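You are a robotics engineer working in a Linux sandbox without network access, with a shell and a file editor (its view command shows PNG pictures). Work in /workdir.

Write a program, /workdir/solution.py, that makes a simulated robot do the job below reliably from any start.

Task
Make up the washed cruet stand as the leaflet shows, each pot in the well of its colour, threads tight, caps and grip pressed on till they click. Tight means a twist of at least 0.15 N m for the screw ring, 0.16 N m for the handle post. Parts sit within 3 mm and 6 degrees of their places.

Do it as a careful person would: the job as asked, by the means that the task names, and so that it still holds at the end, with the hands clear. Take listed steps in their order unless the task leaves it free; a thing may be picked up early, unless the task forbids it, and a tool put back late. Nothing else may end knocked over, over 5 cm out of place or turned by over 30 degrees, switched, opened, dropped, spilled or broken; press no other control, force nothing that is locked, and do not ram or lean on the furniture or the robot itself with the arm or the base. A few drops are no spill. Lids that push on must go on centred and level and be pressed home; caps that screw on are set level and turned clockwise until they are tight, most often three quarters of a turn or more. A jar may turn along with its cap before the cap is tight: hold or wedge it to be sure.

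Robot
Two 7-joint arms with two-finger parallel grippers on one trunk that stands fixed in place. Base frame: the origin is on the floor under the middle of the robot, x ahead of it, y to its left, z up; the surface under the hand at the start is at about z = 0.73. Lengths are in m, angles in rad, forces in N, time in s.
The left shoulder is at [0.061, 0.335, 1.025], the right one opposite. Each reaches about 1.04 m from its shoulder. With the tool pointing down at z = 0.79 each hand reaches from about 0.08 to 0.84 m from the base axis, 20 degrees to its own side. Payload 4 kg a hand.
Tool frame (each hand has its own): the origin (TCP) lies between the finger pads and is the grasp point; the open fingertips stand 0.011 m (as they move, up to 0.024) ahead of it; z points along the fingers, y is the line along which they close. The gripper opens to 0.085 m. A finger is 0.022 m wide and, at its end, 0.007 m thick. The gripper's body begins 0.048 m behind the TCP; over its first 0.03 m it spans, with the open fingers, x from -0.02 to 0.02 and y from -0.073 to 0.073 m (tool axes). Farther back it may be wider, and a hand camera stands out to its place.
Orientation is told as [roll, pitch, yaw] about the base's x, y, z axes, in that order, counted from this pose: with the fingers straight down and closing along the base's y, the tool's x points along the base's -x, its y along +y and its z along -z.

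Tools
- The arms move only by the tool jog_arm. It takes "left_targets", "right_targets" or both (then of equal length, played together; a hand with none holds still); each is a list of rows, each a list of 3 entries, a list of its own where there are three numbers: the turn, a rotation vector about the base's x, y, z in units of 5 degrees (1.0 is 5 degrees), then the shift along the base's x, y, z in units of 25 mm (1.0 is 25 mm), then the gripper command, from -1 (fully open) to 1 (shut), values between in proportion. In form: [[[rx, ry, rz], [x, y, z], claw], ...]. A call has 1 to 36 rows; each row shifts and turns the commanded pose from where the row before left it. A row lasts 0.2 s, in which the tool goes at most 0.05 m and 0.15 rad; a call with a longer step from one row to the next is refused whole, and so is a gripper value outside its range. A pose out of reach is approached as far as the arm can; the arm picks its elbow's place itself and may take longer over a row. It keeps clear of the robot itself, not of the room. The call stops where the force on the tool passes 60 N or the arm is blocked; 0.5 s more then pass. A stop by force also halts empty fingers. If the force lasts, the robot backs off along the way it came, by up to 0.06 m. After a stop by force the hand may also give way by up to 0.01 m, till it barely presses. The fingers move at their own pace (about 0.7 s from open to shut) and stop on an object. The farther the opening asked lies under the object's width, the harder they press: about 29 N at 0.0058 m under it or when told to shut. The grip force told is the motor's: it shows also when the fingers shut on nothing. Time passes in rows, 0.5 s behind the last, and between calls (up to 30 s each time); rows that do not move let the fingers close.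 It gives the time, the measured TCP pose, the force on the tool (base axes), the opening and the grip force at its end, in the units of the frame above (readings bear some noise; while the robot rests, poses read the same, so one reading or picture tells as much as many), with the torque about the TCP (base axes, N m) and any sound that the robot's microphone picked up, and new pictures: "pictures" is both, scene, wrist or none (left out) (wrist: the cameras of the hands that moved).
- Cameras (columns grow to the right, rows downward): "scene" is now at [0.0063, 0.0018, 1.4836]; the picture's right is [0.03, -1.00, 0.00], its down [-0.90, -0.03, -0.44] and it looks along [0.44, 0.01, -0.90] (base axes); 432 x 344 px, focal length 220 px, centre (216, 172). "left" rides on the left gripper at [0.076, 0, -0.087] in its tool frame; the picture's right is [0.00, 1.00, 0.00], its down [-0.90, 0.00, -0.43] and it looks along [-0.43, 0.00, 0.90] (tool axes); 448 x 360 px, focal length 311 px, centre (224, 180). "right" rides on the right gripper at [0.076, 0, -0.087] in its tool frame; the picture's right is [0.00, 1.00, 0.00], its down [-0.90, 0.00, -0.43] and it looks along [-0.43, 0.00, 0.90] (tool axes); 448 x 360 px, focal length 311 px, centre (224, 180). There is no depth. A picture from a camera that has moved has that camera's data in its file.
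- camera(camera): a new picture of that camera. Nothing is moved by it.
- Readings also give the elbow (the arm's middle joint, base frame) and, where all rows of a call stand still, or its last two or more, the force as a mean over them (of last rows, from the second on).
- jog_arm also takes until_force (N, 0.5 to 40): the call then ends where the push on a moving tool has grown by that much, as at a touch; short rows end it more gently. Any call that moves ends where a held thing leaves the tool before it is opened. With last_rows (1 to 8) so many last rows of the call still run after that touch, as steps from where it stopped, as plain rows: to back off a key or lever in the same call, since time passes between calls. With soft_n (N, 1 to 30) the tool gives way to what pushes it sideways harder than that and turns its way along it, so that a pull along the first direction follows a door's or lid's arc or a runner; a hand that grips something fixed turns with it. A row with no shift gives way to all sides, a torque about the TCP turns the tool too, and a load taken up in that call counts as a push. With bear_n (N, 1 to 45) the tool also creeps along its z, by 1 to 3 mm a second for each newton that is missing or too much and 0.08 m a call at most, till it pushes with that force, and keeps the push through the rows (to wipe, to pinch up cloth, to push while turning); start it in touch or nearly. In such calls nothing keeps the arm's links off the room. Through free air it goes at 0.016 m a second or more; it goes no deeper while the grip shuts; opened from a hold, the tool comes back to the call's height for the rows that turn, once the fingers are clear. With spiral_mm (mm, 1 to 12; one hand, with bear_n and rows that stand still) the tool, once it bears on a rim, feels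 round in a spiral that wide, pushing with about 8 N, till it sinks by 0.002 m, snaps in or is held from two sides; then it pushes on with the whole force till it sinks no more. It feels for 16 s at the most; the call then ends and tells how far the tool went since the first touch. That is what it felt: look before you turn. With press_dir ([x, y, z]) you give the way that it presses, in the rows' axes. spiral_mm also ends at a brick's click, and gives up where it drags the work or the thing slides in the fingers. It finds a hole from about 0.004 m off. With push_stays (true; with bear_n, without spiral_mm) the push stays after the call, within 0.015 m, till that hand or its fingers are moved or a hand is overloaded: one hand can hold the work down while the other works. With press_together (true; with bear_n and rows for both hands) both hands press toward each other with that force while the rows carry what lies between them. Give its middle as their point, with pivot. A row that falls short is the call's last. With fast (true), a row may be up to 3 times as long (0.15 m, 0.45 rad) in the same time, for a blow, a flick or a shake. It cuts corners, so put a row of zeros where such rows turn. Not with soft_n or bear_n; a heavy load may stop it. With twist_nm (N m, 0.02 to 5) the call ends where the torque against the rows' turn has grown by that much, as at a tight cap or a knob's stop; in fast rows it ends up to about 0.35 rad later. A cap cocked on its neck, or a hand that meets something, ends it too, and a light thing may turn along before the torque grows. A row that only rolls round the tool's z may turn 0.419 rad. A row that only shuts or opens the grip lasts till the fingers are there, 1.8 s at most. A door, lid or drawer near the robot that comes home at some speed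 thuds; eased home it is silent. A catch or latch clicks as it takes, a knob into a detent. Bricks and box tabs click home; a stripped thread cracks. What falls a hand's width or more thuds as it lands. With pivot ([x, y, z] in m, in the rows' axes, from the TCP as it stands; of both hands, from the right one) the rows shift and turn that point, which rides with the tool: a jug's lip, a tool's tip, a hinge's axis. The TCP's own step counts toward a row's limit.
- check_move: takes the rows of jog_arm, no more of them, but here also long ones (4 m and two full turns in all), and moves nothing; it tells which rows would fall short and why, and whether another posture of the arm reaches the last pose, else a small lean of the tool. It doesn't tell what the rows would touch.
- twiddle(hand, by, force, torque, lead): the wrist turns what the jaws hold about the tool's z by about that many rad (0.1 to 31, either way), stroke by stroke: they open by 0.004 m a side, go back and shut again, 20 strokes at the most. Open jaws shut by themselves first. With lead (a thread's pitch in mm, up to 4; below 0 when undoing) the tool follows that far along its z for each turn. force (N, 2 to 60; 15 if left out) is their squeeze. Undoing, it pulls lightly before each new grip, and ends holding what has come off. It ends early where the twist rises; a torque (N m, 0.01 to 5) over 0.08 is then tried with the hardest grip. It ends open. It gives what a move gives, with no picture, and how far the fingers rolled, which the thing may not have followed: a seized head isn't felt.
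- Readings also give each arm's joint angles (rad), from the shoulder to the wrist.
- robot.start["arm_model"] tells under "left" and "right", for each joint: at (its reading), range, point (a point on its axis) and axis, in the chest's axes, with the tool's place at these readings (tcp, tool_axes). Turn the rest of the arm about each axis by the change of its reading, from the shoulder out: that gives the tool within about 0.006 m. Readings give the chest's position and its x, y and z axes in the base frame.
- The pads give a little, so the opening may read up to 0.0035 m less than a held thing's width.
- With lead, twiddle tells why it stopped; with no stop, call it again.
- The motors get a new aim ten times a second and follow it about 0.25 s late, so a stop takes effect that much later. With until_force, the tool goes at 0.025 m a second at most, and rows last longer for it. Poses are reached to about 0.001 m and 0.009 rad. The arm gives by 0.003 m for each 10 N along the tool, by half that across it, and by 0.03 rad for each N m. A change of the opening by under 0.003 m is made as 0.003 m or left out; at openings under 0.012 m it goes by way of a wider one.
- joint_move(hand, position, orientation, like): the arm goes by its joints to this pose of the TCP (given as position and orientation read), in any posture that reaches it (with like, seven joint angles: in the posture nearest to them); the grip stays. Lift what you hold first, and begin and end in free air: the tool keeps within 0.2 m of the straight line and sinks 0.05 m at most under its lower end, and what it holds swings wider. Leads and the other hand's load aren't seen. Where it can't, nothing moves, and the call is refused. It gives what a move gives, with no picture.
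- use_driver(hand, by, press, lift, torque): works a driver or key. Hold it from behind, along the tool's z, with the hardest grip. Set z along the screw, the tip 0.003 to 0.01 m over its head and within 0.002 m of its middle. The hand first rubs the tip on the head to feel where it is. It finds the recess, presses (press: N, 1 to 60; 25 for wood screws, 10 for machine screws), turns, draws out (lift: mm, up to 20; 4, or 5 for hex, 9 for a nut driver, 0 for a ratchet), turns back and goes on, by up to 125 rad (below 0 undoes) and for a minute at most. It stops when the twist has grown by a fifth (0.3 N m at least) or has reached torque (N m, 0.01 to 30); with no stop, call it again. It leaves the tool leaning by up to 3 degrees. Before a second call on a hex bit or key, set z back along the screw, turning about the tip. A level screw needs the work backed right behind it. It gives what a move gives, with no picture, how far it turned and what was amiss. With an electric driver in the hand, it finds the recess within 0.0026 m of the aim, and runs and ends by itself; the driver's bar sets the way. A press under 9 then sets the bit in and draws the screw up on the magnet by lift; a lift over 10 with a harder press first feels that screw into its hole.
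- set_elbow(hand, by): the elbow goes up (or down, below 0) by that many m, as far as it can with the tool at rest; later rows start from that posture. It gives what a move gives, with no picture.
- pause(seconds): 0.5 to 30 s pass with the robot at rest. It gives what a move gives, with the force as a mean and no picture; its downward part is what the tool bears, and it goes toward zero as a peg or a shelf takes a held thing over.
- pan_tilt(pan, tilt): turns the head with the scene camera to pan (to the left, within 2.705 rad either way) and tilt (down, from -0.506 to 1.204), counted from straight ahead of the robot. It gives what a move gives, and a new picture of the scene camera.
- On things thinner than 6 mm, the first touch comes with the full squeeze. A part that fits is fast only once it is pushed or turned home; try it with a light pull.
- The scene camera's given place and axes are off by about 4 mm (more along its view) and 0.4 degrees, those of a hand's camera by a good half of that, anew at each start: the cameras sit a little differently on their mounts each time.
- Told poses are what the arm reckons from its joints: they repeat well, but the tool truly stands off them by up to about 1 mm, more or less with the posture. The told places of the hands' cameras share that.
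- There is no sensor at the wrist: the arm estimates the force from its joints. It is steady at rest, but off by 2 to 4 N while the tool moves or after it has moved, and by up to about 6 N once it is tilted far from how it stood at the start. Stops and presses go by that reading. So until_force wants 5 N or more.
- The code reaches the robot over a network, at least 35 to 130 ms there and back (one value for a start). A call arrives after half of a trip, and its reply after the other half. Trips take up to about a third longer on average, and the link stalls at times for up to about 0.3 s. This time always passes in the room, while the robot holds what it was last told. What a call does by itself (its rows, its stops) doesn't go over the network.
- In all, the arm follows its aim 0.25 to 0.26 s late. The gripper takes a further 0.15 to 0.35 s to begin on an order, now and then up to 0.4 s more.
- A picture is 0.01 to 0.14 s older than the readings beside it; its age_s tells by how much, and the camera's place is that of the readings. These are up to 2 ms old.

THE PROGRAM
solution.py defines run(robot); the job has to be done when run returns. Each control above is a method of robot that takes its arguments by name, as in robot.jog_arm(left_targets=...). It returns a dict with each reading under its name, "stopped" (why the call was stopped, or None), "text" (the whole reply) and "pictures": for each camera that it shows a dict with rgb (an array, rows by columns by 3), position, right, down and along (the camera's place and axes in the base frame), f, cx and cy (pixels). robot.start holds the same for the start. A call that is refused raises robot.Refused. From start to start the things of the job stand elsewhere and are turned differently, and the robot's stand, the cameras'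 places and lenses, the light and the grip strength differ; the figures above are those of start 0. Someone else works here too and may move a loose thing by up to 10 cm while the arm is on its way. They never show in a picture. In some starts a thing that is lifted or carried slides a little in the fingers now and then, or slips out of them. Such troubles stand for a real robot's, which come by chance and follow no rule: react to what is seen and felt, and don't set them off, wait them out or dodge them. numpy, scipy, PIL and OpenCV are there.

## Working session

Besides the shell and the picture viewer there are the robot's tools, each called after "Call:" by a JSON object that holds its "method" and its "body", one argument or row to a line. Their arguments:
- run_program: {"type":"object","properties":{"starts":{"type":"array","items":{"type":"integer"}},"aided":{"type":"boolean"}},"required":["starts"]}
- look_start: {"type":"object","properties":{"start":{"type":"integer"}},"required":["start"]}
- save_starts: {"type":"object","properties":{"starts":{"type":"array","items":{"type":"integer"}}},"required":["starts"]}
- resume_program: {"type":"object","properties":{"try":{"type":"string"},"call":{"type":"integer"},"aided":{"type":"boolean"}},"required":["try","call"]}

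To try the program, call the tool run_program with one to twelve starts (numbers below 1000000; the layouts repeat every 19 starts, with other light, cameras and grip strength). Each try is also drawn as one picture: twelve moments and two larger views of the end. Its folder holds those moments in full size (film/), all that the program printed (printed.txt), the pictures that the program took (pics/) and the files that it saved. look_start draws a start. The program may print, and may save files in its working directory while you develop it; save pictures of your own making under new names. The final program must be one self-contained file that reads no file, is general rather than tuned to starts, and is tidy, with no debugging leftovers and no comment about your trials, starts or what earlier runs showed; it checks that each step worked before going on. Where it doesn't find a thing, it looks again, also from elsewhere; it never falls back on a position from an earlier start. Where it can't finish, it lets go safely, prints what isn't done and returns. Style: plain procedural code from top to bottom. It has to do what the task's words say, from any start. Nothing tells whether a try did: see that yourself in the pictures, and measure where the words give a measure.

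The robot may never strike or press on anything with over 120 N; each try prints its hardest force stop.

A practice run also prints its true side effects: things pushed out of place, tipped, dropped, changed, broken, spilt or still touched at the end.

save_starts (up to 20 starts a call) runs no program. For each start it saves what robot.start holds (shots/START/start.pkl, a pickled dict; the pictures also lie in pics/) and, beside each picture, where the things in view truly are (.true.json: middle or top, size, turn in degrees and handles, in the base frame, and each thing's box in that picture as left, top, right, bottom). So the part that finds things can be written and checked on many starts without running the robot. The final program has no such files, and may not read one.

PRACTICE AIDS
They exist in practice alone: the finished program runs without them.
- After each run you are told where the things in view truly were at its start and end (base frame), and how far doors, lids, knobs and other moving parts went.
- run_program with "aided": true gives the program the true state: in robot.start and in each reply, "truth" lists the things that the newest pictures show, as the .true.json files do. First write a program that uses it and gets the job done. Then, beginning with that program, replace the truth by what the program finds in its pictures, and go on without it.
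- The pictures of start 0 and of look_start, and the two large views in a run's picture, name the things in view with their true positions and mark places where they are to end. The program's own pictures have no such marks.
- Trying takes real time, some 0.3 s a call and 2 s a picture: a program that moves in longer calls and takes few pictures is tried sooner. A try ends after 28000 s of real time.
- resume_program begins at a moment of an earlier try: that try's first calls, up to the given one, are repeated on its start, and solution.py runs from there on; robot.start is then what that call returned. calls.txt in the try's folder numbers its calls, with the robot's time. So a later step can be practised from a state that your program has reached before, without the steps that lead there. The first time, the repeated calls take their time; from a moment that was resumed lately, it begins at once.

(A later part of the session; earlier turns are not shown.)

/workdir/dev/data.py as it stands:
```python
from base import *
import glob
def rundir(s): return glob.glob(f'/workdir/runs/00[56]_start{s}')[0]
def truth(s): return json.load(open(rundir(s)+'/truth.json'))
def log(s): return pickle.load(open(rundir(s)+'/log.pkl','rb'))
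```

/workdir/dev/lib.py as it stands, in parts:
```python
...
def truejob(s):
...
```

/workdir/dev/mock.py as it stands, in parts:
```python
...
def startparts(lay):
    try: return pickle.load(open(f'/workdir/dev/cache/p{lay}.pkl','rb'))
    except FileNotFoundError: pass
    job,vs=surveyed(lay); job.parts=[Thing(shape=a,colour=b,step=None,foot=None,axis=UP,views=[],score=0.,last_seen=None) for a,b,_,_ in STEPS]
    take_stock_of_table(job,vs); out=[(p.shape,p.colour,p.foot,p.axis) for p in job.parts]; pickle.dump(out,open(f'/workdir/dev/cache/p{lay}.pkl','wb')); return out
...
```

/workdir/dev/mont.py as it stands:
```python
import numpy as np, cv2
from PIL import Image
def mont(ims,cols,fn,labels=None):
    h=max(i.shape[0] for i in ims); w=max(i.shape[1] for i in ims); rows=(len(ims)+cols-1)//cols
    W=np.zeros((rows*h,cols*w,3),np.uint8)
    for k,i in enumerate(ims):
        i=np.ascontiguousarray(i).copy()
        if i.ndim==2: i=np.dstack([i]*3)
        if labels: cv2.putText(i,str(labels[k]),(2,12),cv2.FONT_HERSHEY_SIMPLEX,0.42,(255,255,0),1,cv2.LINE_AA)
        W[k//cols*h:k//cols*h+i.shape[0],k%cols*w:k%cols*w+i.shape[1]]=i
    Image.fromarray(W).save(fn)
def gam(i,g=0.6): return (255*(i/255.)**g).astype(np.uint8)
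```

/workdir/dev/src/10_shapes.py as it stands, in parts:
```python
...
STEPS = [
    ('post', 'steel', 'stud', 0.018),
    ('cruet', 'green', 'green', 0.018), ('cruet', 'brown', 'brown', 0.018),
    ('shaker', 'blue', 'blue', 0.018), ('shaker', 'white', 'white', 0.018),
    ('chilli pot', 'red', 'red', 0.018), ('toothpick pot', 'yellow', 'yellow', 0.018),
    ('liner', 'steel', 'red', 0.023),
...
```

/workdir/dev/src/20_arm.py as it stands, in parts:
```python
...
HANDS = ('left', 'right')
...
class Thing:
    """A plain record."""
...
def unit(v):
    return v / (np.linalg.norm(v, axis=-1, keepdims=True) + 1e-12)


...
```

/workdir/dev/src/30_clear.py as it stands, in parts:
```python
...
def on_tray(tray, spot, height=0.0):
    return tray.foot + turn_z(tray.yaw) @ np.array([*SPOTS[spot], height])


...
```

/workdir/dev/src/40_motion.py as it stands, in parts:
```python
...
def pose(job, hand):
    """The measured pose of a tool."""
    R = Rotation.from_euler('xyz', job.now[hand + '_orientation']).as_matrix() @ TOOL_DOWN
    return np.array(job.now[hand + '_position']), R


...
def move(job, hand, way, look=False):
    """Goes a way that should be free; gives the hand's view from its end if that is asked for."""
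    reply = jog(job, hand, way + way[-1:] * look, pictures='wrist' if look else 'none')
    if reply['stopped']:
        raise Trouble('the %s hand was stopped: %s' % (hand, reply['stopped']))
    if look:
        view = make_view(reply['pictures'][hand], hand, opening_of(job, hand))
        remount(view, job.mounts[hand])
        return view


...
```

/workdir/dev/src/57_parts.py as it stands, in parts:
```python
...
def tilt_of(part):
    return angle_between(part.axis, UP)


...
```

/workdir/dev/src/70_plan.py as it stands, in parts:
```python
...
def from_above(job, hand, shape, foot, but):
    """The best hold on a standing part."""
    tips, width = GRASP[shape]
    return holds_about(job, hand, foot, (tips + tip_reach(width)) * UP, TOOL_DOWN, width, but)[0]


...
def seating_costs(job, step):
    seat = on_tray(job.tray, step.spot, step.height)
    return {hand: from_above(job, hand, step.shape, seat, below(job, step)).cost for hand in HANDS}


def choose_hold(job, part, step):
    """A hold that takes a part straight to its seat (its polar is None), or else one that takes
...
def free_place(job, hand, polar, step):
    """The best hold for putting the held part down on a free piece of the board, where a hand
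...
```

```bash
cd /workdir && cat dev/src/80_work.py; cat dev/mock.py dev/dbg.py dev/lib.py dev/both.sh dev/build.py dev/mkviews.py dev/t_det.py dev/exp5.py
```

```text
# ---------------------------------------------------------------------------------------------
# Picking up and putting down
# ---------------------------------------------------------------------------------------------

def clear_of(part, p, R, margin):
    """The point over p at which the fingers are by a margin above a part."""
    return p + UP * (skin(part)[:, 2].max() + margin - hand_at(p, R, 0.03)[:, 2].min())


def pick_up(job, part, hold):
    """Looks at the part from above and again from close by, takes it, and checks the grip."""
    hand, planned, p, R = hold.hand, copy_of(part), hold.p, hold.R
    park(job, other_hand(hand))
    job.claw[hand] = hold.width + SPARE
    view = travel(job, hand, p, R, look=R[2, 2] < -0.9)
    for last in (False, True):
        if last:
            view = move(job, hand, straight(job.aim[hand], clear_of(part, p, R, 0.02), R), look=True)
        if view is not None:
            check_on(job, part, [view])
        swing = turn_onto(planned.axis, part.axis)
        p, R = middle_of(part) + swing @ (hold.p - middle_of(planned)), swing @ hold.R
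        if (distance(p, hold.p) > 0.015 or angle_between(planned.axis, part.axis) > 0.15
                or hold_cost(job, hand, p, R, hold.width, [part]) == np.inf):
            raise Trouble('the %s needs another hold' % part.shape)
    rise = unit(UP - R[:, 1] * R[2, 1])
    way = straight(job.aim[hand], p + rise * (job.aim[hand][0] - p)[2] * 0.9, R)
    if jog(job, hand, way + straight(way[-1], p, step=0.005), until_force=8)['stopped']:
        raise Trouble('the fingers met something on their way to the %s' % part.shape)
    jog(job, hand, [0.0])
    if abs(opening_of(job, hand) + 0.0007 - hold.width) > 0.004:
        move(job, hand, [hold.width + SPARE + 0.01] + straight(job.aim[hand], p + 0.08 * UP))
        raise Trouble('the fingers missed the %s' % part.shape)
    p, R = pose(job, hand)
    part.grip_foot = (part.foot - p) @ R * [1, 0, 1]
    part.grip_axis = unit(part.axis @ R * [1, 0, 1])
    part.width, job.held[hand] = opening_of(job, hand), part
    lose(part)


def let_go(job, hand, force=0.0):
    """Eases off, opens the fingers and rises clear of the part; gives the view from there."""
    part, (p, R) = job.held[hand], job.aim[hand]
    eased = (p + GIVE * force * UP, R)
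    jog(job, hand, [eased, part.width + SPARE - 0.003])
    job.held[hand] = None
    return move(job, hand, straight(job.aim[hand], clear_of(part, *eased, 0.05)), look=True)


def put_down(job, hand, polar, step):
    """Lowers the held part onto a free piece of the board, at an angle from upright."""
    part, hold = job.held[hand], free_place(job, hand, polar, step)
    view = travel(job, hand, hold.p, hold.R, look=True)
    fit_in_hand(job, hand, view)
    take_stock(job, [view], hold.spot, (0.1, 0.1))
    lying, p, R = resting(part, polar)
    about = turn_z(hold.yaw)
    lying.foot, lying.axis = hold.spot + about @ lying.foot, about @ lying.axis
    p, R = hold.spot + about @ p, about @ R
    if min(room(job, skin(lying)), room(job, hand_at(p, R, part.width + SPARE))) < 0.001:
        raise Trouble('the place for the %s is not free' % part.shape)
    way = straight(job.aim[hand], job.aim[hand][0], R)
    move(job, hand, way + straight(way[-1], p + 0.012 * UP))
    jog(job, hand, straight(job.aim[hand], p - 0.003 * UP, step=0.002), until_force=5)
    part.foot, part.axis = lying.foot, lying.axis
    take_stock(job, [let_go(job, hand)], hold.spot, (0.1, 0.1))


def empty_hands(job, step):
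    """Puts down whatever is still held, and notes it if a part has slipped out."""
    for hand, part in job.held.items():
        if part is not None:
            jog(job, hand, [job.aim[hand]] * 3)
            p, R = pose(job, hand)
            if opening_of(job, hand) < 0.004:
                job.held[hand], part.step = None, None
                lose(part, p)
            else:
                lean = abs(np.arctan2(part.grip_axis[0], -part.grip_axis[2]))
                put_down(job, hand, min(rests(part.shape), key=lambda polar: abs(polar - lean)
                                        + 0.9 * (polar > 0) * (lean < 1.1)), step)


# ---------------------------------------------------------------------------------------------
# Fitting the parts
# ---------------------------------------------------------------------------------------------

# Screwed parts: how far over their seats the threads meet, and the turns that run them down.
THREADS = {'post': (0.0055, 4.7), 'ring': (0.0062, 3.4)}
SNAP_FITS = ('dust cap', 'grip', 'cap')


def press(job, hand, force, **options):
    """Bears down with a force until the tool has come to rest."""
    jog(job, hand, [job.aim[hand]] * 7, bear_n=force, press_dir=[0, 0, -1], **options)


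def held_foot(job, hand):
    p, R = pose(job, hand)
    return p + R @ job.held[hand].grip_foot


def line_up(job, hand, step):
    """Brings the held part over its seat by two looks at both; gives the tool's pose for the seat."""
    part, under = job.held[hand], below(job, step)
    mouth = max([BOARD_Z + STUD_TOP] + [other.foot[2] + HEIGHT[other.shape] for other in under])
    seat, (_, p, R) = on_tray(job.tray, step.spot, step.height), resting(part, 0.0)
    hold, views = holds_about(job, hand, seat, p, R, part.width, under)[0], []
    hover = (mouth + 0.012 - seat[2]) * UP
    for last in (False, True):
        if hold.cost == np.inf:
            raise Trouble('the hand has no room at the seat of the %s' % part.shape)
        views.append(move(job, hand, straight(job.aim[hand], hold.p + hover, hold.R), look=True)
                     if last else travel(job, hand, hold.p, hold.R, look=True))
        if not fit_in_hand(job, hand, views[-1]) and last:
            raise Trouble('the %s does not show between the fingers' % part.shape)
        if not follow_tray(job, views[-1:]):
            raise Trouble('the tray does not show')
        planned, seat = seat, on_tray(job.tray, step.spot, step.height)
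        if distance(planned, seat) > 0.01:
            return line_up(job, hand, step)
        take_stock(job, views[-1:], seat, (0.12, 0.12))
        _, p, R = resting(part, 0.0)
        hold.p, hold.R = seat + turn_z(hold.yaw) @ p, turn_z(hold.yaw) @ R
        hold.cost = hold_cost(job, hand, hold.p, hold.R, part.width, under)
    move(job, hand, straight(job.aim[hand], hold.p + hover - 0.003 * UP, hold.R))
    return hold.p, hold.R


def insert(job, hand, step):
    """Lowers the held part onto its seat by touch, and feels round if it hangs on a rim."""
    home = BOARD_Z + step.height + THREADS.get(step.shape, [0.0])[0]
    slack = 0.007 if step.shape in SNAP_FITS else 0.0028
    for _ in range(3):
        p, R = line_up(job, hand, step)
        job.snapped = False
        jog(job, hand, straight(job.aim[hand], p - 0.003 * UP, R, step=0.004), until_force=6)
        press(job, hand, 9)
        if held_foot(job, hand)[2] > home + slack:
            press(job, hand, 10, spiral_mm=4)
        if opening_of(job, hand) < job.held[hand].width - 0.004:
            raise Trouble('the %s slipped out' % step.shape)
        if held_foot(job, hand)[2] < home + slack:
            return
    raise Trouble('the %s does not go onto its seat' % step.shape)


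def touch_top(job, hand, part):
    """Sets the fingertips on top of a seated part; gives how high it stands over its seat."""
    opening = 0.028 if part.shape == 'ring' else 0.0
    p = part.foot + (HEIGHT[part.shape] + tip_reach(opening)) * UP
    R = tool_axes(bearing(job.arms[hand], p) + np.pi + 0.5)
    way = straight(job.aim[hand], np.r_[job.aim[hand][0][:2], p[2] + 0.014])
    move(job, hand, way + sweep(job, hand, way[-1], (p + 0.014 * UP, R)) + [opening])
    jog(job, hand, straight(job.aim[hand], p - 0.006 * UP, step=0.003), until_force=6)
    press(job, hand, 8)
    return pose(job, hand)[0][2] - p[2]


def lift_off(job, hand, force):
    """Takes the fingertips off a part that they have pressed on."""
    p, R = job.aim[hand]
    for _ in range(2):
        if not jog(job, hand, straight(job.aim[hand], p + (GIVE * force + 0.014) * UP))['stopped']:
            return


def wind(job, hand, part, turns, rise):
    """Runs a screwed part down its thread, stroke by stroke, pressing so that nothing turns along.
    It stands higher than its seat by the given rise at first."""
    (tips, width), arm, turned = GRASP[part.shape], job.arms[hand], 0.0
    while turned < turns:
        left = rise * max(0.0, 1 - turned / (turns - 0.5))
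        p = part.foot + (left + tips + tip_reach(width)) * UP
        eased = (job.aim[hand][0] + GIVE * 8 * UP, job.aim[hand][1])
        back = job.now[hand + '_joint angles'][6] * arm.senses[6] + 2.0
        R = tool_axes(np.arctan2(-eased[1][1, 0], -eased[1][0, 0]))
        way = straight(eased, np.r_[p[:2], eased[0][2]], R)
        jog(job, hand, [eased, width + 0.011] + way + swung(way[-1], p, back))
        move(job, hand, straight(job.aim[hand], p) + [0.0])
        if abs(opening_of(job, hand) - width) > 0.004:
            raise Trouble('the fingers missed the %s' % part.shape)
        jog(job, hand, [job.aim[hand]] * 3 + swung(job.aim[hand], job.aim[hand][0], -4.0), bear_n=8)
        turned += 4.0 / (2 * np.pi)
    jog(job, hand, [(job.aim[hand][0] + GIVE * 8 * UP, job.aim[hand][1]), width + 0.011])


def tighten_ring(job, hand, part):
    """With the fingertips bearing hard on the ring, the shaker stays put while it is turned."""
    for stroke in range(3):
        if stroke:
            touch_top(job, hand, part)
        p, R = job.aim[hand]
        p = p + 0.002 * unit((job.arms[hand].shoulder - p) * [1, 1, 0])
        way = straight(job.aim[hand], p, step=0.0005) + [(p, R)] * 3
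        way += swung((p, R), p, -0.4, step=0.06)
        jog(job, hand, way + way[-1:] * 3, bear_n=40)
        lift_off(job, hand, 40)


def tighten_post(job, hand, part):
    """The fingers slip on the shaft, so the last twist is given from the side, on the thick foot."""
    centre, width, holds = part.foot + 0.011 * UP, 2 * RADIUS['post'], []
    for lean in np.radians((-38, -45, 50, 57)):
        R = tool_axes(0.0, lean)
        p = (0.004 - tip_reach(width)) * R[:, 2]
        for hold in holds_about(job, hand, centre, p, R, width, [part])[:8]:
            end = swung((hold.p, hold.R), centre, -0.3)[-1]
            hold.cost += hold_cost(job, hand, *end, width, [part]) + abs(lean)
            holds.append(hold)
    hold = min(holds, key=lambda hold: hold.cost)
    if hold.cost == np.inf:
        return
    aside = hold.p + 0.04 * unit(-hold.R[:, 2] * [1, 1, 0]) + 0.03 * UP
    job.claw[hand] = width + SPARE
    travel(job, hand, aside, hold.R)
    way = straight(job.aim[hand], aside)
    move(job, hand, way + straight(way[-1], hold.p, step=0.012))
    stroke = swung((hold.p, hold.R), centre, -0.3, step=0.05)
    for _ in range(2):
        jog(job, hand, [0.0])
        jog(job, hand, stroke + [width + SPARE] + stroke[::-2] + [(hold.p, hold.R)])
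    move(job, hand, straight(job.aim[hand], aside, step=0.02))


def screw_home(job, hand, part):
    """Turns a part that sits on its thread until it is down, and then tight."""
    rise, turns = THREADS[part.shape]
    job.held[hand] = None
    for _ in range(3):
        wind(job, hand, part, turns, rise)
        rise, turns = touch_top(job, hand, part), 1.2
        if rise < 0.002:
            break
        lift_off(job, hand, 8)
    else:
        job.faults.append('the %s is not screwed down' % part.shape)
        return
    if part.shape == 'ring':
        tighten_ring(job, hand, part)
    else:
        lift_off(job, hand, 8)
        tighten_post(job, hand, part)


def push_home(job, hand, part):
    """Presses a part home, a snap fit until it clicks; gives the view after letting go."""
    force = 9 if part.step.height < WELL_RIM else 13
    for force in ((18, 24) if part.shape in SNAP_FITS else (force,)):
        press(job, hand, force)
        if job.snapped:
            break
    view = let_go(job, hand, force)
    if part.shape in SNAP_FITS and not job.snapped:
        touch_top(job, hand, part)
        press(job, hand, 36)
        lift_off(job, hand, 36)
        if not job.snapped:
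            job.faults.append('the %s was not heard to click' % part.shape)
    return view


def shows_seated(job, part, views):
    trial = fit_part(copy_of(part), views, located(job, [part]), level=True)
    return trial.share > 0.2 and distance(trial.foot, part.foot) < 0.003


def fit_on(job, hand, step):
    """Puts the held part in its place, makes it fast, and looks whether it is there."""
    part = job.held[hand]
    insert(job, hand, step)
    part.step, part.axis, part.foot = step, UP, on_tray(job.tray, step.spot, step.height)
    if part.shape in THREADS:
        screw_home(job, hand, part)
        views = [view_of(job, hand, part.foot, bearing(job.arms[hand], part.foot) + np.pi)]
    else:
        views = [push_home(job, hand, part)]
    follow_tray(job, views)
    if not shows_seated(job, part, views):
        views = look_round(job, part.foot)
        follow_tray(job, views)
        if not shows_seated(job, part, views):
            part.step = None
            lose(part)
            raise Trouble('the %s is not in its place' % part.shape)


def make_step(job, step):
    """Does one step of the leaflet, starting afresh after any trouble; gives whether it is done."""
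    for _ in range(14):
        try:
            empty_hands(job, step)
            if any(part.step is step for part in job.parts):
                return True
            part = find_part(job, step)
            if part is None:
                return False
            if tilt_of(part) > LEVEL:
                check_on(job, part, look_round(job, middle_of(part)))
            hold = choose_hold(job, part, step)
            pick_up(job, part, hold)
            if hold.polar is None:
                fit_on(job, hold.hand, step)
            else:
                put_down(job, hold.hand, hold.polar, step)
        except (Trouble, job.robot.Refused) as trouble:
            print('trouble:', trouble)
    return False


def run(robot):
    start = robot.start
    steps = [Thing(shape=s, colour=c, spot=spot, height=z) for s, c, spot, z in STEPS]
    job = Thing(robot=robot, now=start, snapped=False, surveys=0, faults=[], arms={}, aim={},
                claw={}, held={}, mounts={},
                parts=[Thing(shape=step.shape, colour=step.colour, step=None, foot=None, axis=UP,
                             views=[], score=0.0, last_seen=None) for step in steps])
    for hand in HANDS:
        job.arms[hand] = read_arm(start['arm_model'][hand], np.array(start['chest position']))
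        job.aim[hand], job.claw[hand] = pose(job, hand), FULL_OPEN
        job.held[hand], job.mounts[hand] = None, np.zeros(6)
    try:
        first_look(job)
        while steps and make_step(job, steps[0]):
            steps.pop(0)
        if steps:
            empty_hands(job, steps[0])
        for hand in HANDS:
            park(job, hand)
    except (Trouble, robot.Refused) as trouble:
        print('trouble:', trouble)
    for step in steps:
        print('not done: the %s %s for the %s spot' % (step.colour, step.shape, step.spot))
    for fault in job.faults:
        print('not done:', fault)
    if not steps and not job.faults:
        print('the cruet stand is made up')
# kinematic stand-in: real planner and motion code, vision replaced by the detected start poses
from mkviews import *
import lib, sys, io
G=lib.__dict__
class Refused(Exception): pass
class Robot:
    Refused=Refused
    def __init__(s,lay):
        s.start=pickle.load(open(f'/workdir/shots/{lay}/start.pkl','rb')); s.now=dict(s.start); j=Thing(now=s.start)
        s.P={h:pose(j,h) for h in HANDS}; s.arms={h:read_arm(s.start['arm_model'][h],np.array(s.start['chest position'])) for h in HANDS}; s.t=0; s.n=0; s.pics=0; s.w={h:.085 for h in HANDS}; s.job=None; s.warn=[]; s.jm=0
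    def reply(s,h):
        p,R=s.P[h]; r=dict(s.now); r[h+'_position']=p.tolist(); r[h+'_orientation']=Rotation.from_matrix(R@TOOL_DOWN).as_euler('xyz').tolist()
        q=posture(s.arms[h],p,R)
        if q is not None: r[h+'_joint angles']=q.tolist()
        r[h+'_gripper_width']=s.w[h]; r['text']='heard: snap'; r['stopped']=None; r['pictures']={h:None}; s.now=r; s.n+=1; return r
    def jog_arm(s,**k):
        h=[h for h in HANDS if h+'_targets' in k][0]; rows=k[h+'_targets']; assert 1<=len(rows)<=36; job=s.job; s.pics+=k.get('pictures')=='wrist'
        for rv,sh,c in rows:
            rv=np.array(rv)*np.radians(5); sh=np.array(sh)*.025
            if np.linalg.norm(rv)>.15 or np.linalg.norm(sh)>.05 or abs(c)>1: raise Refused('row too long %.3f %.3f'%(np.linalg.norm(rv),np.linalg.norm(sh)))
            p,R=s.P[h]; p,R=s.P[h]=(p+sh,turn(rv)@R); w=(1-c)/2*.085; s.t+=max(.2,np.linalg.norm(sh)/.025*('until_force' in k))
            if abs(w-getattr(s,'c'+h,.085))>.001: s.t+=.8
            setattr(s,'c'+h,w); s.w[h]=w if w>0 else s.grip
            q=posture(s.arms[h],p,R); who=sys._getframe(3).f_code.co_name+'<'+sys._getframe(4).f_code.co_name
            if q is None or (np.abs(q)>s.arms[h].limits)[[1,3,5]].any(): s.warn.append('reach '+who)
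            if job is not None:
                pts=hand_at(p,R,s.w[h]); near=[x for x in located(job) if x is s.cur or (x.step and s.step and x.step.spot==s.step.spot)]
                g=min(room(job,pts,near),ground_gap(job,pts).min()+.002)
                if g<.002: s.warn.append('gap %.3f %s %s'%(g,who,s.cur and s.cur.shape))
                if job.held[h] is not None and job.held[h].foot is None:
                    x=job.held[h]; g=min([part_gap(o,p+part_points(x.shape,x.grip_foot,x.grip_axis)@R.T).min() for o in located(job,near)]+[1])
                    if g<.002: s.warn.append('load %.3f %s %s'%(g,who,x.shape))
        s.t+=.7; r=s.reply(h)
        if 'bear_n' in k: s.P[h]=(s.P[h][0]-GIVE*k['bear_n']*UP,s.P[h][1]) if False else s.P[h]
        return r
    def joint_move(s,hand,position,orientation,like=None):
        if like is not None: s.t+=np.abs(np.array(like)-s.now[hand+'_joint angles']).max()/.35+1
        else: s.warn.append('no posture')
        s.jm+=1; s.P[hand]=(np.array(position),Rotation.from_euler('xyz',orientation).as_matrix()@TOOL_DOWN); return s.reply(hand)
def startparts(lay):
    try: return pickle.load(open(f'/workdir/dev/cache/p{lay}.pkl','rb'))
    except FileNotFoundError: pass
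    job,vs=surveyed(lay); job.parts=[Thing(shape=a,colour=b,step=None,foot=None,axis=UP,views=[],score=0.,last_seen=None) for a,b,_,_ in STEPS]
    take_stock_of_table(job,vs); out=[(p.shape,p.colour,p.foot,p.axis) for p in job.parts]; pickle.dump(out,open(f'/workdir/dev/cache/p{lay}.pkl','wb')); return out
if __name__=='__main__':
  SP={l:startparts(l) for l in map(int,sys.argv[1:])}
  pu,pd=pick_up,put_down; ms=make_step; G['GIVE']=0.
  for lay in SP:
    rb=Robot(lay); ev=[]; t0=time.time(); rb.cur=rb.step=None
    def fl(job):
        tj=truejob(lay); job.tray,job.board,job.leaflet=tj.tray,tj.board,tj.leaflet
        for h in HANDS: park(job,h)
        survey_views(job,0)
        for p,(a,b,f,ax) in zip(job.parts,SP[lay]): p.foot,p.axis=f,ax
        rb.job=job
    def pu2(job,part,hold):
        rb.grip=hold.width; rb.cur=part
        if hold.polar is not None: ev.append('%s %s %d->%d tool %d cost %.1f'%(hold.hand[0],part.shape,np.degrees(tilt_of(part)),np.degrees(hold.polar),np.degrees(np.arccos(min(1,-hold.R[2,2]))),hold.cost))
        elif hold.cost>2.5: ev.append('%s direct cost %.1f'%(part.shape,hold.cost))
        pu(job,part,hold)
    def ms2(job,step): rb.step=step; return ms(job,step)
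    tp=tighten_post
    def tp2(job,h,part):
        n=rb.n; tp(job,h,part)
        if rb.n==n: ev.append('NO FOOT GRIP')
    G.update(first_look=fl,make_view=lambda *a:Thing(),remount=lambda *a:0,check_on=lambda *a:0,take_stock=lambda *a:[],follow_tray=lambda *a:True,fit_in_hand=lambda *a:True,shows_seated=lambda *a:True,pick_up=pu2,make_step=ms2,tighten_post=tp2,print=lambda *a:ev.append(' '.join(map(str,a))))
    run(rb)
    from collections import Counter
    sys.stdout.write('%d: %d calls %d pics %d jm %ds cpu %ds | %s\n    %s\n'%(lay,rb.n,rb.pics,rb.jm,rb.t,time.time()-t0,'; '.join(ev[:9]),dict(Counter(rb.warn).most_common(6))))
# ---- development logging (not part of the final program)
import sys as _sys, pickle as _pickle, time as _time, json as _json
_LOG=open('out.txt','w',buffering=1); _N=[0]; _PICS=[]
def log(*a): print(*a,file=_LOG)
_ask=ask
def ask(job,tool,**k):
    t0=_time.time()
    try: r=_ask(job,tool,**k)
    except job.robot.Refused as e:
        log('   REFUSED',tool,e); raise
    if tool!='check_move': _N[0]+=1
    hs=[h for h in HANDS if h+'_targets' in k or k.get('hand')==h]
    known=('time','left_','right_','chest','head','left j','right j','pictures')
    extra=[l.replace("; the commanded pose now lies on the row's line, as far along as the tool got",'') for l in r['text'].split('\n') if l and not l.startswith(known)]
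    opts={a:b for a,b in k.items() if not a.endswith('targets') and a not in('hand','position','orientation','like')}
    s=' '.join('%s n%d p%s o%s F%s M%s w%.1f q%s'%(h[0],len(k.get(h+'_targets',[])),r[h+'_position'],r[h+'_orientation'],r[h+'_wrist_force'],r[h+'_moment'],r[h+'_gripper_width']*1000,np.round(r[h+'_joint angles'],1).tolist()) for h in hs).replace(', ',' ')
    log('   #%d %.0fs %s'%(_N[0],job.now['time'],tool if tool!='jog_arm' else ''),s,opts or '',extra or '')
    for c,p in (r.get('pictures') or {}).items():
        with open('pics.pkl','ab') as f: _pickle.dump(dict(n=_N[0],cam=c,pic=p,truth=r.get('truth'),r={a:b for a,b in job.now.items() if a not in('pictures','truth','text')}),f)
    return r
# loads the final-style sources as one namespace for offline work
import glob as _g, sys as _s
_s.path.insert(0,'/workdir/dev')
exec(compile(''.join(open(f).read() for f in sorted(_g.glob('/workdir/dev/src/*.py'))),'solution','exec'))
import data, pickle, json, time
SimpleNamespace=Thing
from mont import mont, gam
TNAMES={'handle post':'post','brown cruet':'cruet','green cruet':'cruet','white shaker':'shaker','blue shaker':'shaker','red chilli pot':'chilli pot','yellow toothpick pot':'toothpick pot','steel liner':'liner','pourer':'pourer','sifter':'sifter','screw ring':'ring','dust cap':'dust cap','wooden grip':'grip','red lid':'lid','yellow cap':'cap'}
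COL={'handle post':'steel','brown cruet':'brown','green cruet':'green','white shaker':'white','blue shaker':'blue','red chilli pot':'red','yellow toothpick pot':'yellow','steel liner':'steel','pourer':'steel','sifter':'steel','screw ring':'black','dust cap':'red','wooden grip':'brown','red lid':'red','yellow cap':'yellow'}
def truejob(s):
    T=data.truth(s); st=pickle.load(open(f'/workdir/shots/{s}/start.pkl','rb'))
    job=SimpleNamespace(now=st,parts=[],held={h:None for h in HANDS},aim={})
    job.arms={h:read_arm(st['arm_model'][h],np.array(st['chest position'])) for h in HANDS}
    for t in T:
        c=np.array(t['centre'])
        if t['name'] in TNAMES: pass
        elif 'tray' in t['name']: job.tray=SimpleNamespace(foot=np.array([c[0],c[1],BOARD_Z]),yaw=np.radians(t['yaw']))
        elif 'board' in t['name']: job.board=SimpleNamespace(foot=np.array([c[0],c[1],TABLE_Z]),yaw=0.)
        else:
            ly=np.radians(t['yaw']+90); job.leaflet=SimpleNamespace(foot=np.array([c[0],c[1],TABLE_Z])+turn_z(ly)@[-.0965,0,0],yaw=ly)
    return job
def crop_overlay(view,parts,edges=None,half=55,z=4,centre=None,both=True):
    c=project(view,middle_of(parts[0])[None])[0] if centre is None else centre; x0,y0=np.round(c-half).astype(int)
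    M=np.float32([[z,0,-x0*z+(z-1)/2],[0,z,-y0*z+(z-1)/2]])
    im=gam(cv2.warpAffine(view.rgb,M,(2*half*z,2*half*z),flags=cv2.INTER_CUBIC),.7); ov=im.copy()
    for e in edges or [round_edges(p,view) for p in parts]:
        for q,w in zip(project(view,e[0]),e[2]):
            cv2.circle(ov,tuple(np.round(M@[*q,1]).astype(int)),1,(0,255,255) if w>.65 else (255,0,255),-1)
    return np.hstack([im,ov]) if both else ov
_mv=make_view
def make_view(pic,*a):
    v=_mv(pic,*a); v.rgb=pic['rgb']; return v
def pics(run):
    out=[]
    with open(_g.glob(f'/workdir/runs/{run}')[0]+'/pics.pkl','rb') as f:
        while True:
            try: out.append(pickle.load(f))
            except EOFError: return out
export OMP_NUM_THREADS=1 OPENBLAS_NUM_THREADS=1; (python3 $1 0 1 2 3 4 5 6 7 8 9 > /tmp/a.txt 2>&1 &  python3 $1 10 11 12 13 14 15 16 17 18 > /tmp/b.txt 2>&1; wait); cat /tmp/a.txt /tmp/b.txt
import glob,sys
# usage: build.py [extra files appended]; without extras -> the clean final program
s=''.join(open(f).read() for f in sorted(glob.glob('/workdir/dev/src/*.py')))
for f in sys.argv[1:]: s+='\n'+open(f).read()
open('/workdir/solution.py','w').write(s.rstrip('\n')+'\n')
# survey views of a layout with the mounts fitted to the truth (stand-in for the calibration)
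from lib import *
def trueparts(s):
    out=[]
    for t in data.truth(s):
        if t['name'] in TNAMES:
            sh=TNAMES[t['name']]; c=np.array(t['centre'])
            out.append(SimpleNamespace(shape=sh,colour=COL[t['name']],centre=c,tilt=t['tilt'],foot=c-UP*HEIGHT[sh]/2,axis=UP.copy()))
    return out
def surveyed(s):
    job=truejob(s); L=data.log(s); vs=[make_view(e['pic'],e['cam'],.085) for e in L[1:]]
    P=[p for p in trueparts(s) if p.tilt<1]
    try: m=pickle.load(open(f'/workdir/dev/cache/m{s}.pkl','rb'))
    except FileNotFoundError:
        m={}
        for h in HANDS:
            x=np.zeros(6); sp=np.array([.002]*3+[.004]*3)
            for reach in (6,5,4,3,2,2):
                F=[]
                for v in vs:
                    if v.camera!=h: continue
                    pts,tg,w=unhidden(joined([tray_edges(job.tray,v)]+[round_edges(p,v) for p in P]),v,[])
                    if len(pts)<10: continue
                    o,c,pull=edge_offsets(v,pts,tg,reach)
                    F.append((np.c_[-pull@v.axes.T,-np.cross(pts-v.eye,pull)@v.axes.T],o,c*w))
                x+=robust_step(*joined(F),sp,x,reach)
                for v in vs:
                    if v.camera==h: remount(v,x)
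            m[h]=x
        pickle.dump(m,open(f'/workdir/dev/cache/m{s}.pkl','wb'))
    for v in vs: remount(v,m[v.camera])
    job.mounts=m
    return job,vs
from mkviews import *
import sys
for s in map(int,sys.argv[1:]):
    job,vs=surveyed(s); P=trueparts(s); t0=time.time()
    job.parts=[SimpleNamespace(shape=sh,colour=c,foot=None,axis=UP) for sh,c,_,_ in STEPS]
    opts,tried=detect(job,vs,job.board.foot+[.05,0,0],(.24,.66),job.parts); dt=time.time()-t0
    out=[]; mg=[]
    for p in job.parts:
        if p.foot is None: out.append('MISSING %s %s'%(p.colour,p.shape)); continue
        T=[t for t in P if (t.shape,t.colour)==(p.shape,p.colour)]
        if not T: continue
        t=min(T,key=lambda t:np.linalg.norm(t.centre-middle_of(p))); e=(middle_of(p)-t.centre)*1000; tl=np.degrees(tilt_of(p))
        riv=max([o for o in opts if overlap(o,p) and ((o.shape,o.colour)!=(p.shape,p.colour) or angle_between(o.axis,p.axis)>.3)],key=lambda o:o.score,default=None)
        m=p.score-riv.score if riv else 9
        if np.linalg.norm(e)>2.5 or abs(tl-t.tilt)>4 or p.score<1.0 or m<.3: out.append('%s %s e%s tilt %d/%d sh%.2f sc%.1f rival %s'%(p.colour,p.shape,np.round(e).astype(int),tl,t.tilt,p.share,p.score,riv and '%s %d %.1f'%(riv.shape,np.degrees(tilt_of(riv)),riv.score)))
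    F=[p for p in job.parts if p.foot is not None]; junk=max([o.score for o in opts if not any(overlap(o,p) for p in F)],default=0)
    print(s,'%.0fs spots %d minscore %.1f junk %.1f'%(dt,len(tried),min(p.score for p in F),junk)); [print('    ',o) for o in out]
def run(robot):
    start=robot.start
    job=Thing(robot=robot,now=start,aim={},claw={h:FULL_OPEN for h in HANDS},held={h:None for h in HANDS},mounts={h:np.zeros(6) for h in HANDS},snapped=False,surveys=0,
        parts=[Thing(shape=s,colour=c,foot=None,axis=UP,step=None,views=[],score=0.,last_seen=None) for s,c,_,_ in STEPS],
        arms={h:read_arm(start['arm_model'][h],np.array(start['chest position'])) for h in HANDS})
    for h in HANDS: job.aim[h]=pose(job,h)
    first_look(job)
    log('tray',job.tray.foot,np.degrees(job.tray.yaw),'board',job.board.foot,np.degrees(job.board.yaw),'leaflet',job.leaflet.foot,np.degrees(job.leaflet.yaw))
    for p in job.parts: log(p.colour,p.shape,None if p.foot is None else (np.round(middle_of(p),4),round(np.degrees(tilt_of(p))),round(p.score,1)))
```

```bash
cd /workdir && sed -i 's/way + way\[-1:\] \* look/way + way[-1:] * bool(look)/' dev/src/40_motion.py && time bash dev/both.sh dev/mock.py 2>&1 | cut -c1-600 | tail -60
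```

```text
0: 425 calls 136 pics 5 jm 1184s cpu 11s | r shaker 88->90 tool 1 cost 11.2; r shaker 90->0 tool 40 cost 2.0; r sifter 41->0 tool 21 cost 1.2; l dust cap 0->0 tool 10 cost 0.4; l lid 20->0 tool 0 cost 0.8; the cruet stand is made up
    {'reach move<travel': 3}
1: 436 calls 141 pics 2 jm 1219s cpu 10s | l cruet 0->0 tool 0 cost 0.1; l chilli pot 0->0 tool 0 cost 0.1; l liner 0->0 tool 0 cost 0.1; l pourer 0->0 tool 0 cost 0.3; r ring 18->0 tool 18 cost 0.6; l lid 0->0 tool 0 cost 0.6; r cap 10->0 tool 10 cost 1.6; the cruet stand is made up
    {}
2: 356 calls 109 pics 2 jm 992s cpu 8s | the cruet stand is made up
    {'load 0.001 move<travel cruet': 1}
3: 403 calls 125 pics 8 jm 1106s cpu 9s | l cruet 91->0 tool 41 cost 2.3; r toothpick pot 89->0 tool 39 cost 2.5; l lid 20->0 tool 0 cost 0.8; the cruet stand is made up
    {'reach move<travel': 1}
4: 417 calls 129 pics 8 jm 1148s cpu 10s | r shaker 88->0 tool 32 cost 4.5; r toothpick pot 89->0 tool 39 cost 2.6; r liner 0->0 tool 0 cost 0.1; r cap 15->0 tool 15 cost 0.8; the cruet stand is made up
    {'reach move<travel': 6, 'reach move<pick_up': 1}
5: 372 calls 115 pics 2 jm 1045s cpu 9s | r sifter 31->0 tool 11 cost 1.0; the cruet stand is made up
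    {}
6: 396 calls 126 pics 5 jm 1097s cpu 11s | l cruet 91->90 tool 1 cost 11.2; l cruet 90->0 tool 30 cost 2.3; r sifter 40->0 tool 20 cost 1.2; the cruet stand is made up
    {}
7: 369 calls 115 pics 2 jm 1026s cpu 9s | r cap 13->0 tool 13 cost 1.5; the cruet stand is made up
    {}
8: 361 calls 109 pics 2 jm 1018s cpu 8s | the cruet stand is made up
    {}
9: 396 calls 127 pics 2 jm 1107s cpu 8s | l chilli pot 14->0 tool 4 cost 0.2; l liner 21->0 tool 11 cost 0.4; l lid 22->0 tool 2 cost 0.8; cap direct cost 2.6; the cruet stand is made up
    {}
10: 359 calls 109 pics 2 jm 1006s cpu 8s | the cruet stand is made up
    {}
11: 467 calls 146 pics 11 jm 1294s cpu 12s | l cruet 90->0 tool 30 cost 2.4; r toothpick pot 0->0 tool 10 cost 0.3; l pourer 0->0 tool 10 cost 0.4; l pourer 121->62 tool 31 cost 7.8; l pourer 62->0 tool 32 cost 1.7; r ring 17->0 tool 17 cost 0.6; l dust cap 0->0 tool 10 cost 0.2; l dust cap 0->0 tool 0 cost 0.1; the cruet stand is made up
    {}
12: 371 calls 115 pics 2 jm 1031s cpu 8s | l liner 20->0 tool 0 cost 0.3; the cruet stand is made up
    {}
13: 397 calls 126 pics 5 jm 1078s cpu 9s | l cruet 90->0 tool 40 cost 2.3; r ring 17->0 tool 17 cost 0.5; r cap 10->0 tool 10 cost 3.4; the cruet stand is made up
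    {'reach move<travel': 3, 'reach move<view_of': 3, 'reach move<tighten_post': 1}
14: 196 calls 75 pics 2 jm 522s cpu 6s | l cruet 0->0 tool 0 cost 0.1; l cruet 0->0 tool 0 cost 0.1; l cruet 0->0 tool 0 cost 0.1; l cruet 0->0 tool 0 cost 0.1; l cruet 0->0 tool 0 cost 0.1; l cruet 0->0 tool 0 cost 0.1; l cruet 0->0 tool 0 cost 0.1; l cruet 0->0 tool 0 cost 0.1; l cruet 0->0 tool 0 cost 0.1
    {}
15: 367 calls 115 pics 2 jm 1018s cpu 8s | r cap 12->0 tool 12 cost 0.7; the cruet stand is made up
    {}
16: 396 calls 127 pics 2 jm 1096s cpu 10s | l post 0->0 tool 10 cost 0.2; r toothpick pot 0->0 tool 10 cost 0.2; r sifter 0->0 tool 0 cost 0.4; r ring 23->0 tool 3 cost 0.8; the cruet stand is made up
    {'gap -0.007 move<tighten_post post': 2, 'gap -0.005 move<tighten_post post': 1, 'gap -0.002 move<tighten_post post': 1, 'gap -0.000 move<tighten_post post': 1, 'gap 0.001 move<tighten_post post': 1, 'gap -0.004 move<tighten_post post': 1}
17: 400 calls 126 pics 5 jm 1108s cpu 10s | r shaker 89->90 tool 0 cost 11.2; r shaker 90->0 tool 40 cost 2.0; l liner 22->0 tool 2 cost 0.3; the cruet stand is made up
    {}
18: 400 calls 126 pics 5 jm 1088s cpu 10s | r ring 20->0 tool 20 cost 0.5; r dust cap 91->0 tool 51 cost 2.9; r cap 11->0 tool 11 cost 1.2; the cruet stand is made up
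    {'reach move<travel': 1}
real	1m37.383s
user	3m1.926s
sys	0m0.125s
```

```bash
cd /workdir && cat > dev/m14.py <<'EOF'
from mock import *
import lib
for lay in (14,16):
    job=truejob(lay); job.parts=[Thing(shape=a,colour=b,foot=f,axis=ax,step=None) for a,b,f,ax in startparts(lay)]
    job.aim={h:pose(job,h) for h in HANDS}
    print(lay,'tray',job.tray.foot,np.degrees(job.tray.yaw),'board',job.board.foot,'leaf',job.leaflet.foot,np.degrees(job.leaflet.yaw))
    for p in job.parts: print('  ',p.colour,p.shape,None if p.foot is None else np.round(p.foot,3),round(np.degrees(tilt_of(p))))
    for s,c,spot,z in STEPS[:7]:
        st=Thing(shape=s,colour=c,spot=spot,height=z); print(s,c,np.round(on_tray(job.tray,spot,z),3),{h:round(v,1) for h,v in seating_costs(job,st).items()})
EOF
python3 dev/m14.py
```

```text
14 tray [ 0.556 -0.138  0.738] -77.0 board [ 0.55 -0.06  0.73] leaf [ 0.7922193  -0.12776039  0.73      ] 7.0
   steel post [ 0.5   -0.431  0.738] 0
   green cruet [0.589 0.299 0.738] 0
   brown cruet [0.742 0.432 0.754] 92
   blue shaker [ 0.703 -0.373  0.738] 0
   white shaker [ 0.66  -0.488  0.738] 0
   red chilli pot [0.579 0.137 0.738] 0
   yellow toothpick pot [ 0.604 -0.373  0.739] 0
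   steel liner [0.437 0.23  0.736] 0
   steel pourer [0.461 0.307 0.738] 0
   steel pourer [0.785 0.172 0.75 ] 123
   steel sifter [ 0.397 -0.006  0.739] 0
   steel sifter [ 0.717 -0.238  0.739] 0
   black ring [ 0.391 -0.152  0.738] 0
   black ring [ 0.396 -0.067  0.739] 0
   red dust cap [0.401 0.109 0.739] 0
   red dust cap [0.464 0.131 0.739] 0
   brown grip [ 0.398 -0.428  0.738] 0
   red lid [0.662 0.197 0.738] 0
   yellow cap [ 0.554 -0.521  0.738] 19
post steel [ 0.595 -0.129  0.756] {'left': np.float64(inf), 'right': np.float64(0.1)}
cruet green [ 0.614 -0.212  0.756] {'left': np.float64(inf), 'right': np.float64(0.1)}
cruet brown [ 0.576 -0.046  0.756] {'left': np.float64(0.1), 'right': np.float64(0.1)}
shaker blue [ 0.508 -0.11   0.756] {'left': np.float64(0.1), 'right': np.float64(0.1)}
shaker white [ 0.493 -0.042  0.756] {'left': np.float64(0.1), 'right': np.float64(0.1)}
chilli pot red [ 0.54  -0.248  0.756] {'left': np.float64(inf), 'right': np.float64(0.2)}
toothpick pot yellow [ 0.524 -0.176  0.756] {'left': np.float64(0.2), 'right': np.float64(0.1)}
16 tray [0.57  0.14  0.738] -90.0 board [0.55 0.14 0.73] leaf [0.7625 0.242  0.73  ] 0.0
   steel post [ 0.5   -0.23   0.738] 0
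   green cruet [0.533 0.506 0.738] 0
   brown cruet [0.699 0.188 0.738] 0
   blue shaker [ 0.394 -0.192  0.737] 0
   white shaker [0.689 0.05  0.738] 0
   red chilli pot [0.57  0.418 0.738] 0
   yellow toothpick pot [ 0.713 -0.021  0.739] 0
   steel liner [0.412 0.245 0.738] 0
   steel pourer [0.377 0.335 0.738] 0
   steel pourer [0.625 0.56  0.738] 0
   steel sifter [ 0.486 -0.292  0.738] 0
   steel sifter [ 0.554 -0.263  0.738] 0
   black ring [ 0.642 -0.258  0.737] 0
   black ring [ 0.548 -0.32   0.737] 24
   red dust cap [0.38  0.549 0.739] 0
   red dust cap [0.542 0.584 0.739] 0
   brown grip [ 0.438 -0.042  0.738] 0
   red lid [0.487 0.589 0.738] 0
   yellow cap [ 0.437 -0.125  0.738] 0
post steel [0.61  0.14  0.756] {'left': np.float64(0.1), 'right': np.float64(inf)}
cruet green [0.61  0.055 0.756] {'left': np.float64(0.1), 'right': np.float64(0.1)}
cruet brown [0.61  0.225 0.756] {'left': np.float64(0.1), 'right': np.float64(inf)}
shaker blue [0.53  0.178 0.756] {'left': np.float64(0.1), 'right': np.float64(0.3)}
shaker white [0.53  0.248 0.756] {'left': np.float64(0.2), 'right': np.float64(inf)}
chilli pot red [0.53  0.036 0.756] {'left': np.float64(0.1), 'right': np.float64(0.1)}
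toothpick pot yellow [0.53  0.11  0.756] {'left': np.float64(0.1), 'right': np.float64(0.1)}
```

```bash
cd /workdir && cat > dev/m14.py <<'EOF'
from mock import *
import lib
for lay in (14,):
    job=truejob(lay); job.parts=[Thing(shape=a,colour=b,foot=f,axis=ax,step=None) for a,b,f,ax in startparts(lay)]
    job.aim={h:pose(job,h) for h in HANDS}
    part=job.parts[1]; st=Thing(shape='cruet',colour='green',spot='green',height=.018)
    for k in range(3):
        hold=choose_hold(job,part,st); print(hold.hand,hold.cost,hold.polar,[ (h,from_above(job,h,'cruet',part.foot,[part]).cost) for h in HANDS])
        p,R=hold.p,hold.R; part.grip_foot=(part.foot-p)@R*[1,0,1]; part.grip_axis=unit(part.axis@R*[1,0,1]); part.width=.048; job.held[hold.hand]=part; part.foot=None; job.aim[hold.hand]=(p,R)
        b=free_place(job,hold.hand,0.,st); print(b.spot,b.cost); part.foot=b.spot; job.held[hold.hand]=None
EOF
python3 dev/m14.py
```

```text
left 0.09999999999999996 0.0 [('left', np.float64(0.1566321620956765)), ('right', np.float64(inf))]
[0.675 0.04  0.738] 1.0756098534376135
left 0.09999999999999999 0.0 [('left', np.float64(0.02367244945848601)), ('right', np.float64(inf))]
[0.675 0.04  0.738] 0.8030404292349925
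left 0.09999999999999999 0.0 [('left', np.float64(0.02367244945848601)), ('right', np.float64(inf))]
[0.675 0.04  0.738] 0.8030404292349925
```

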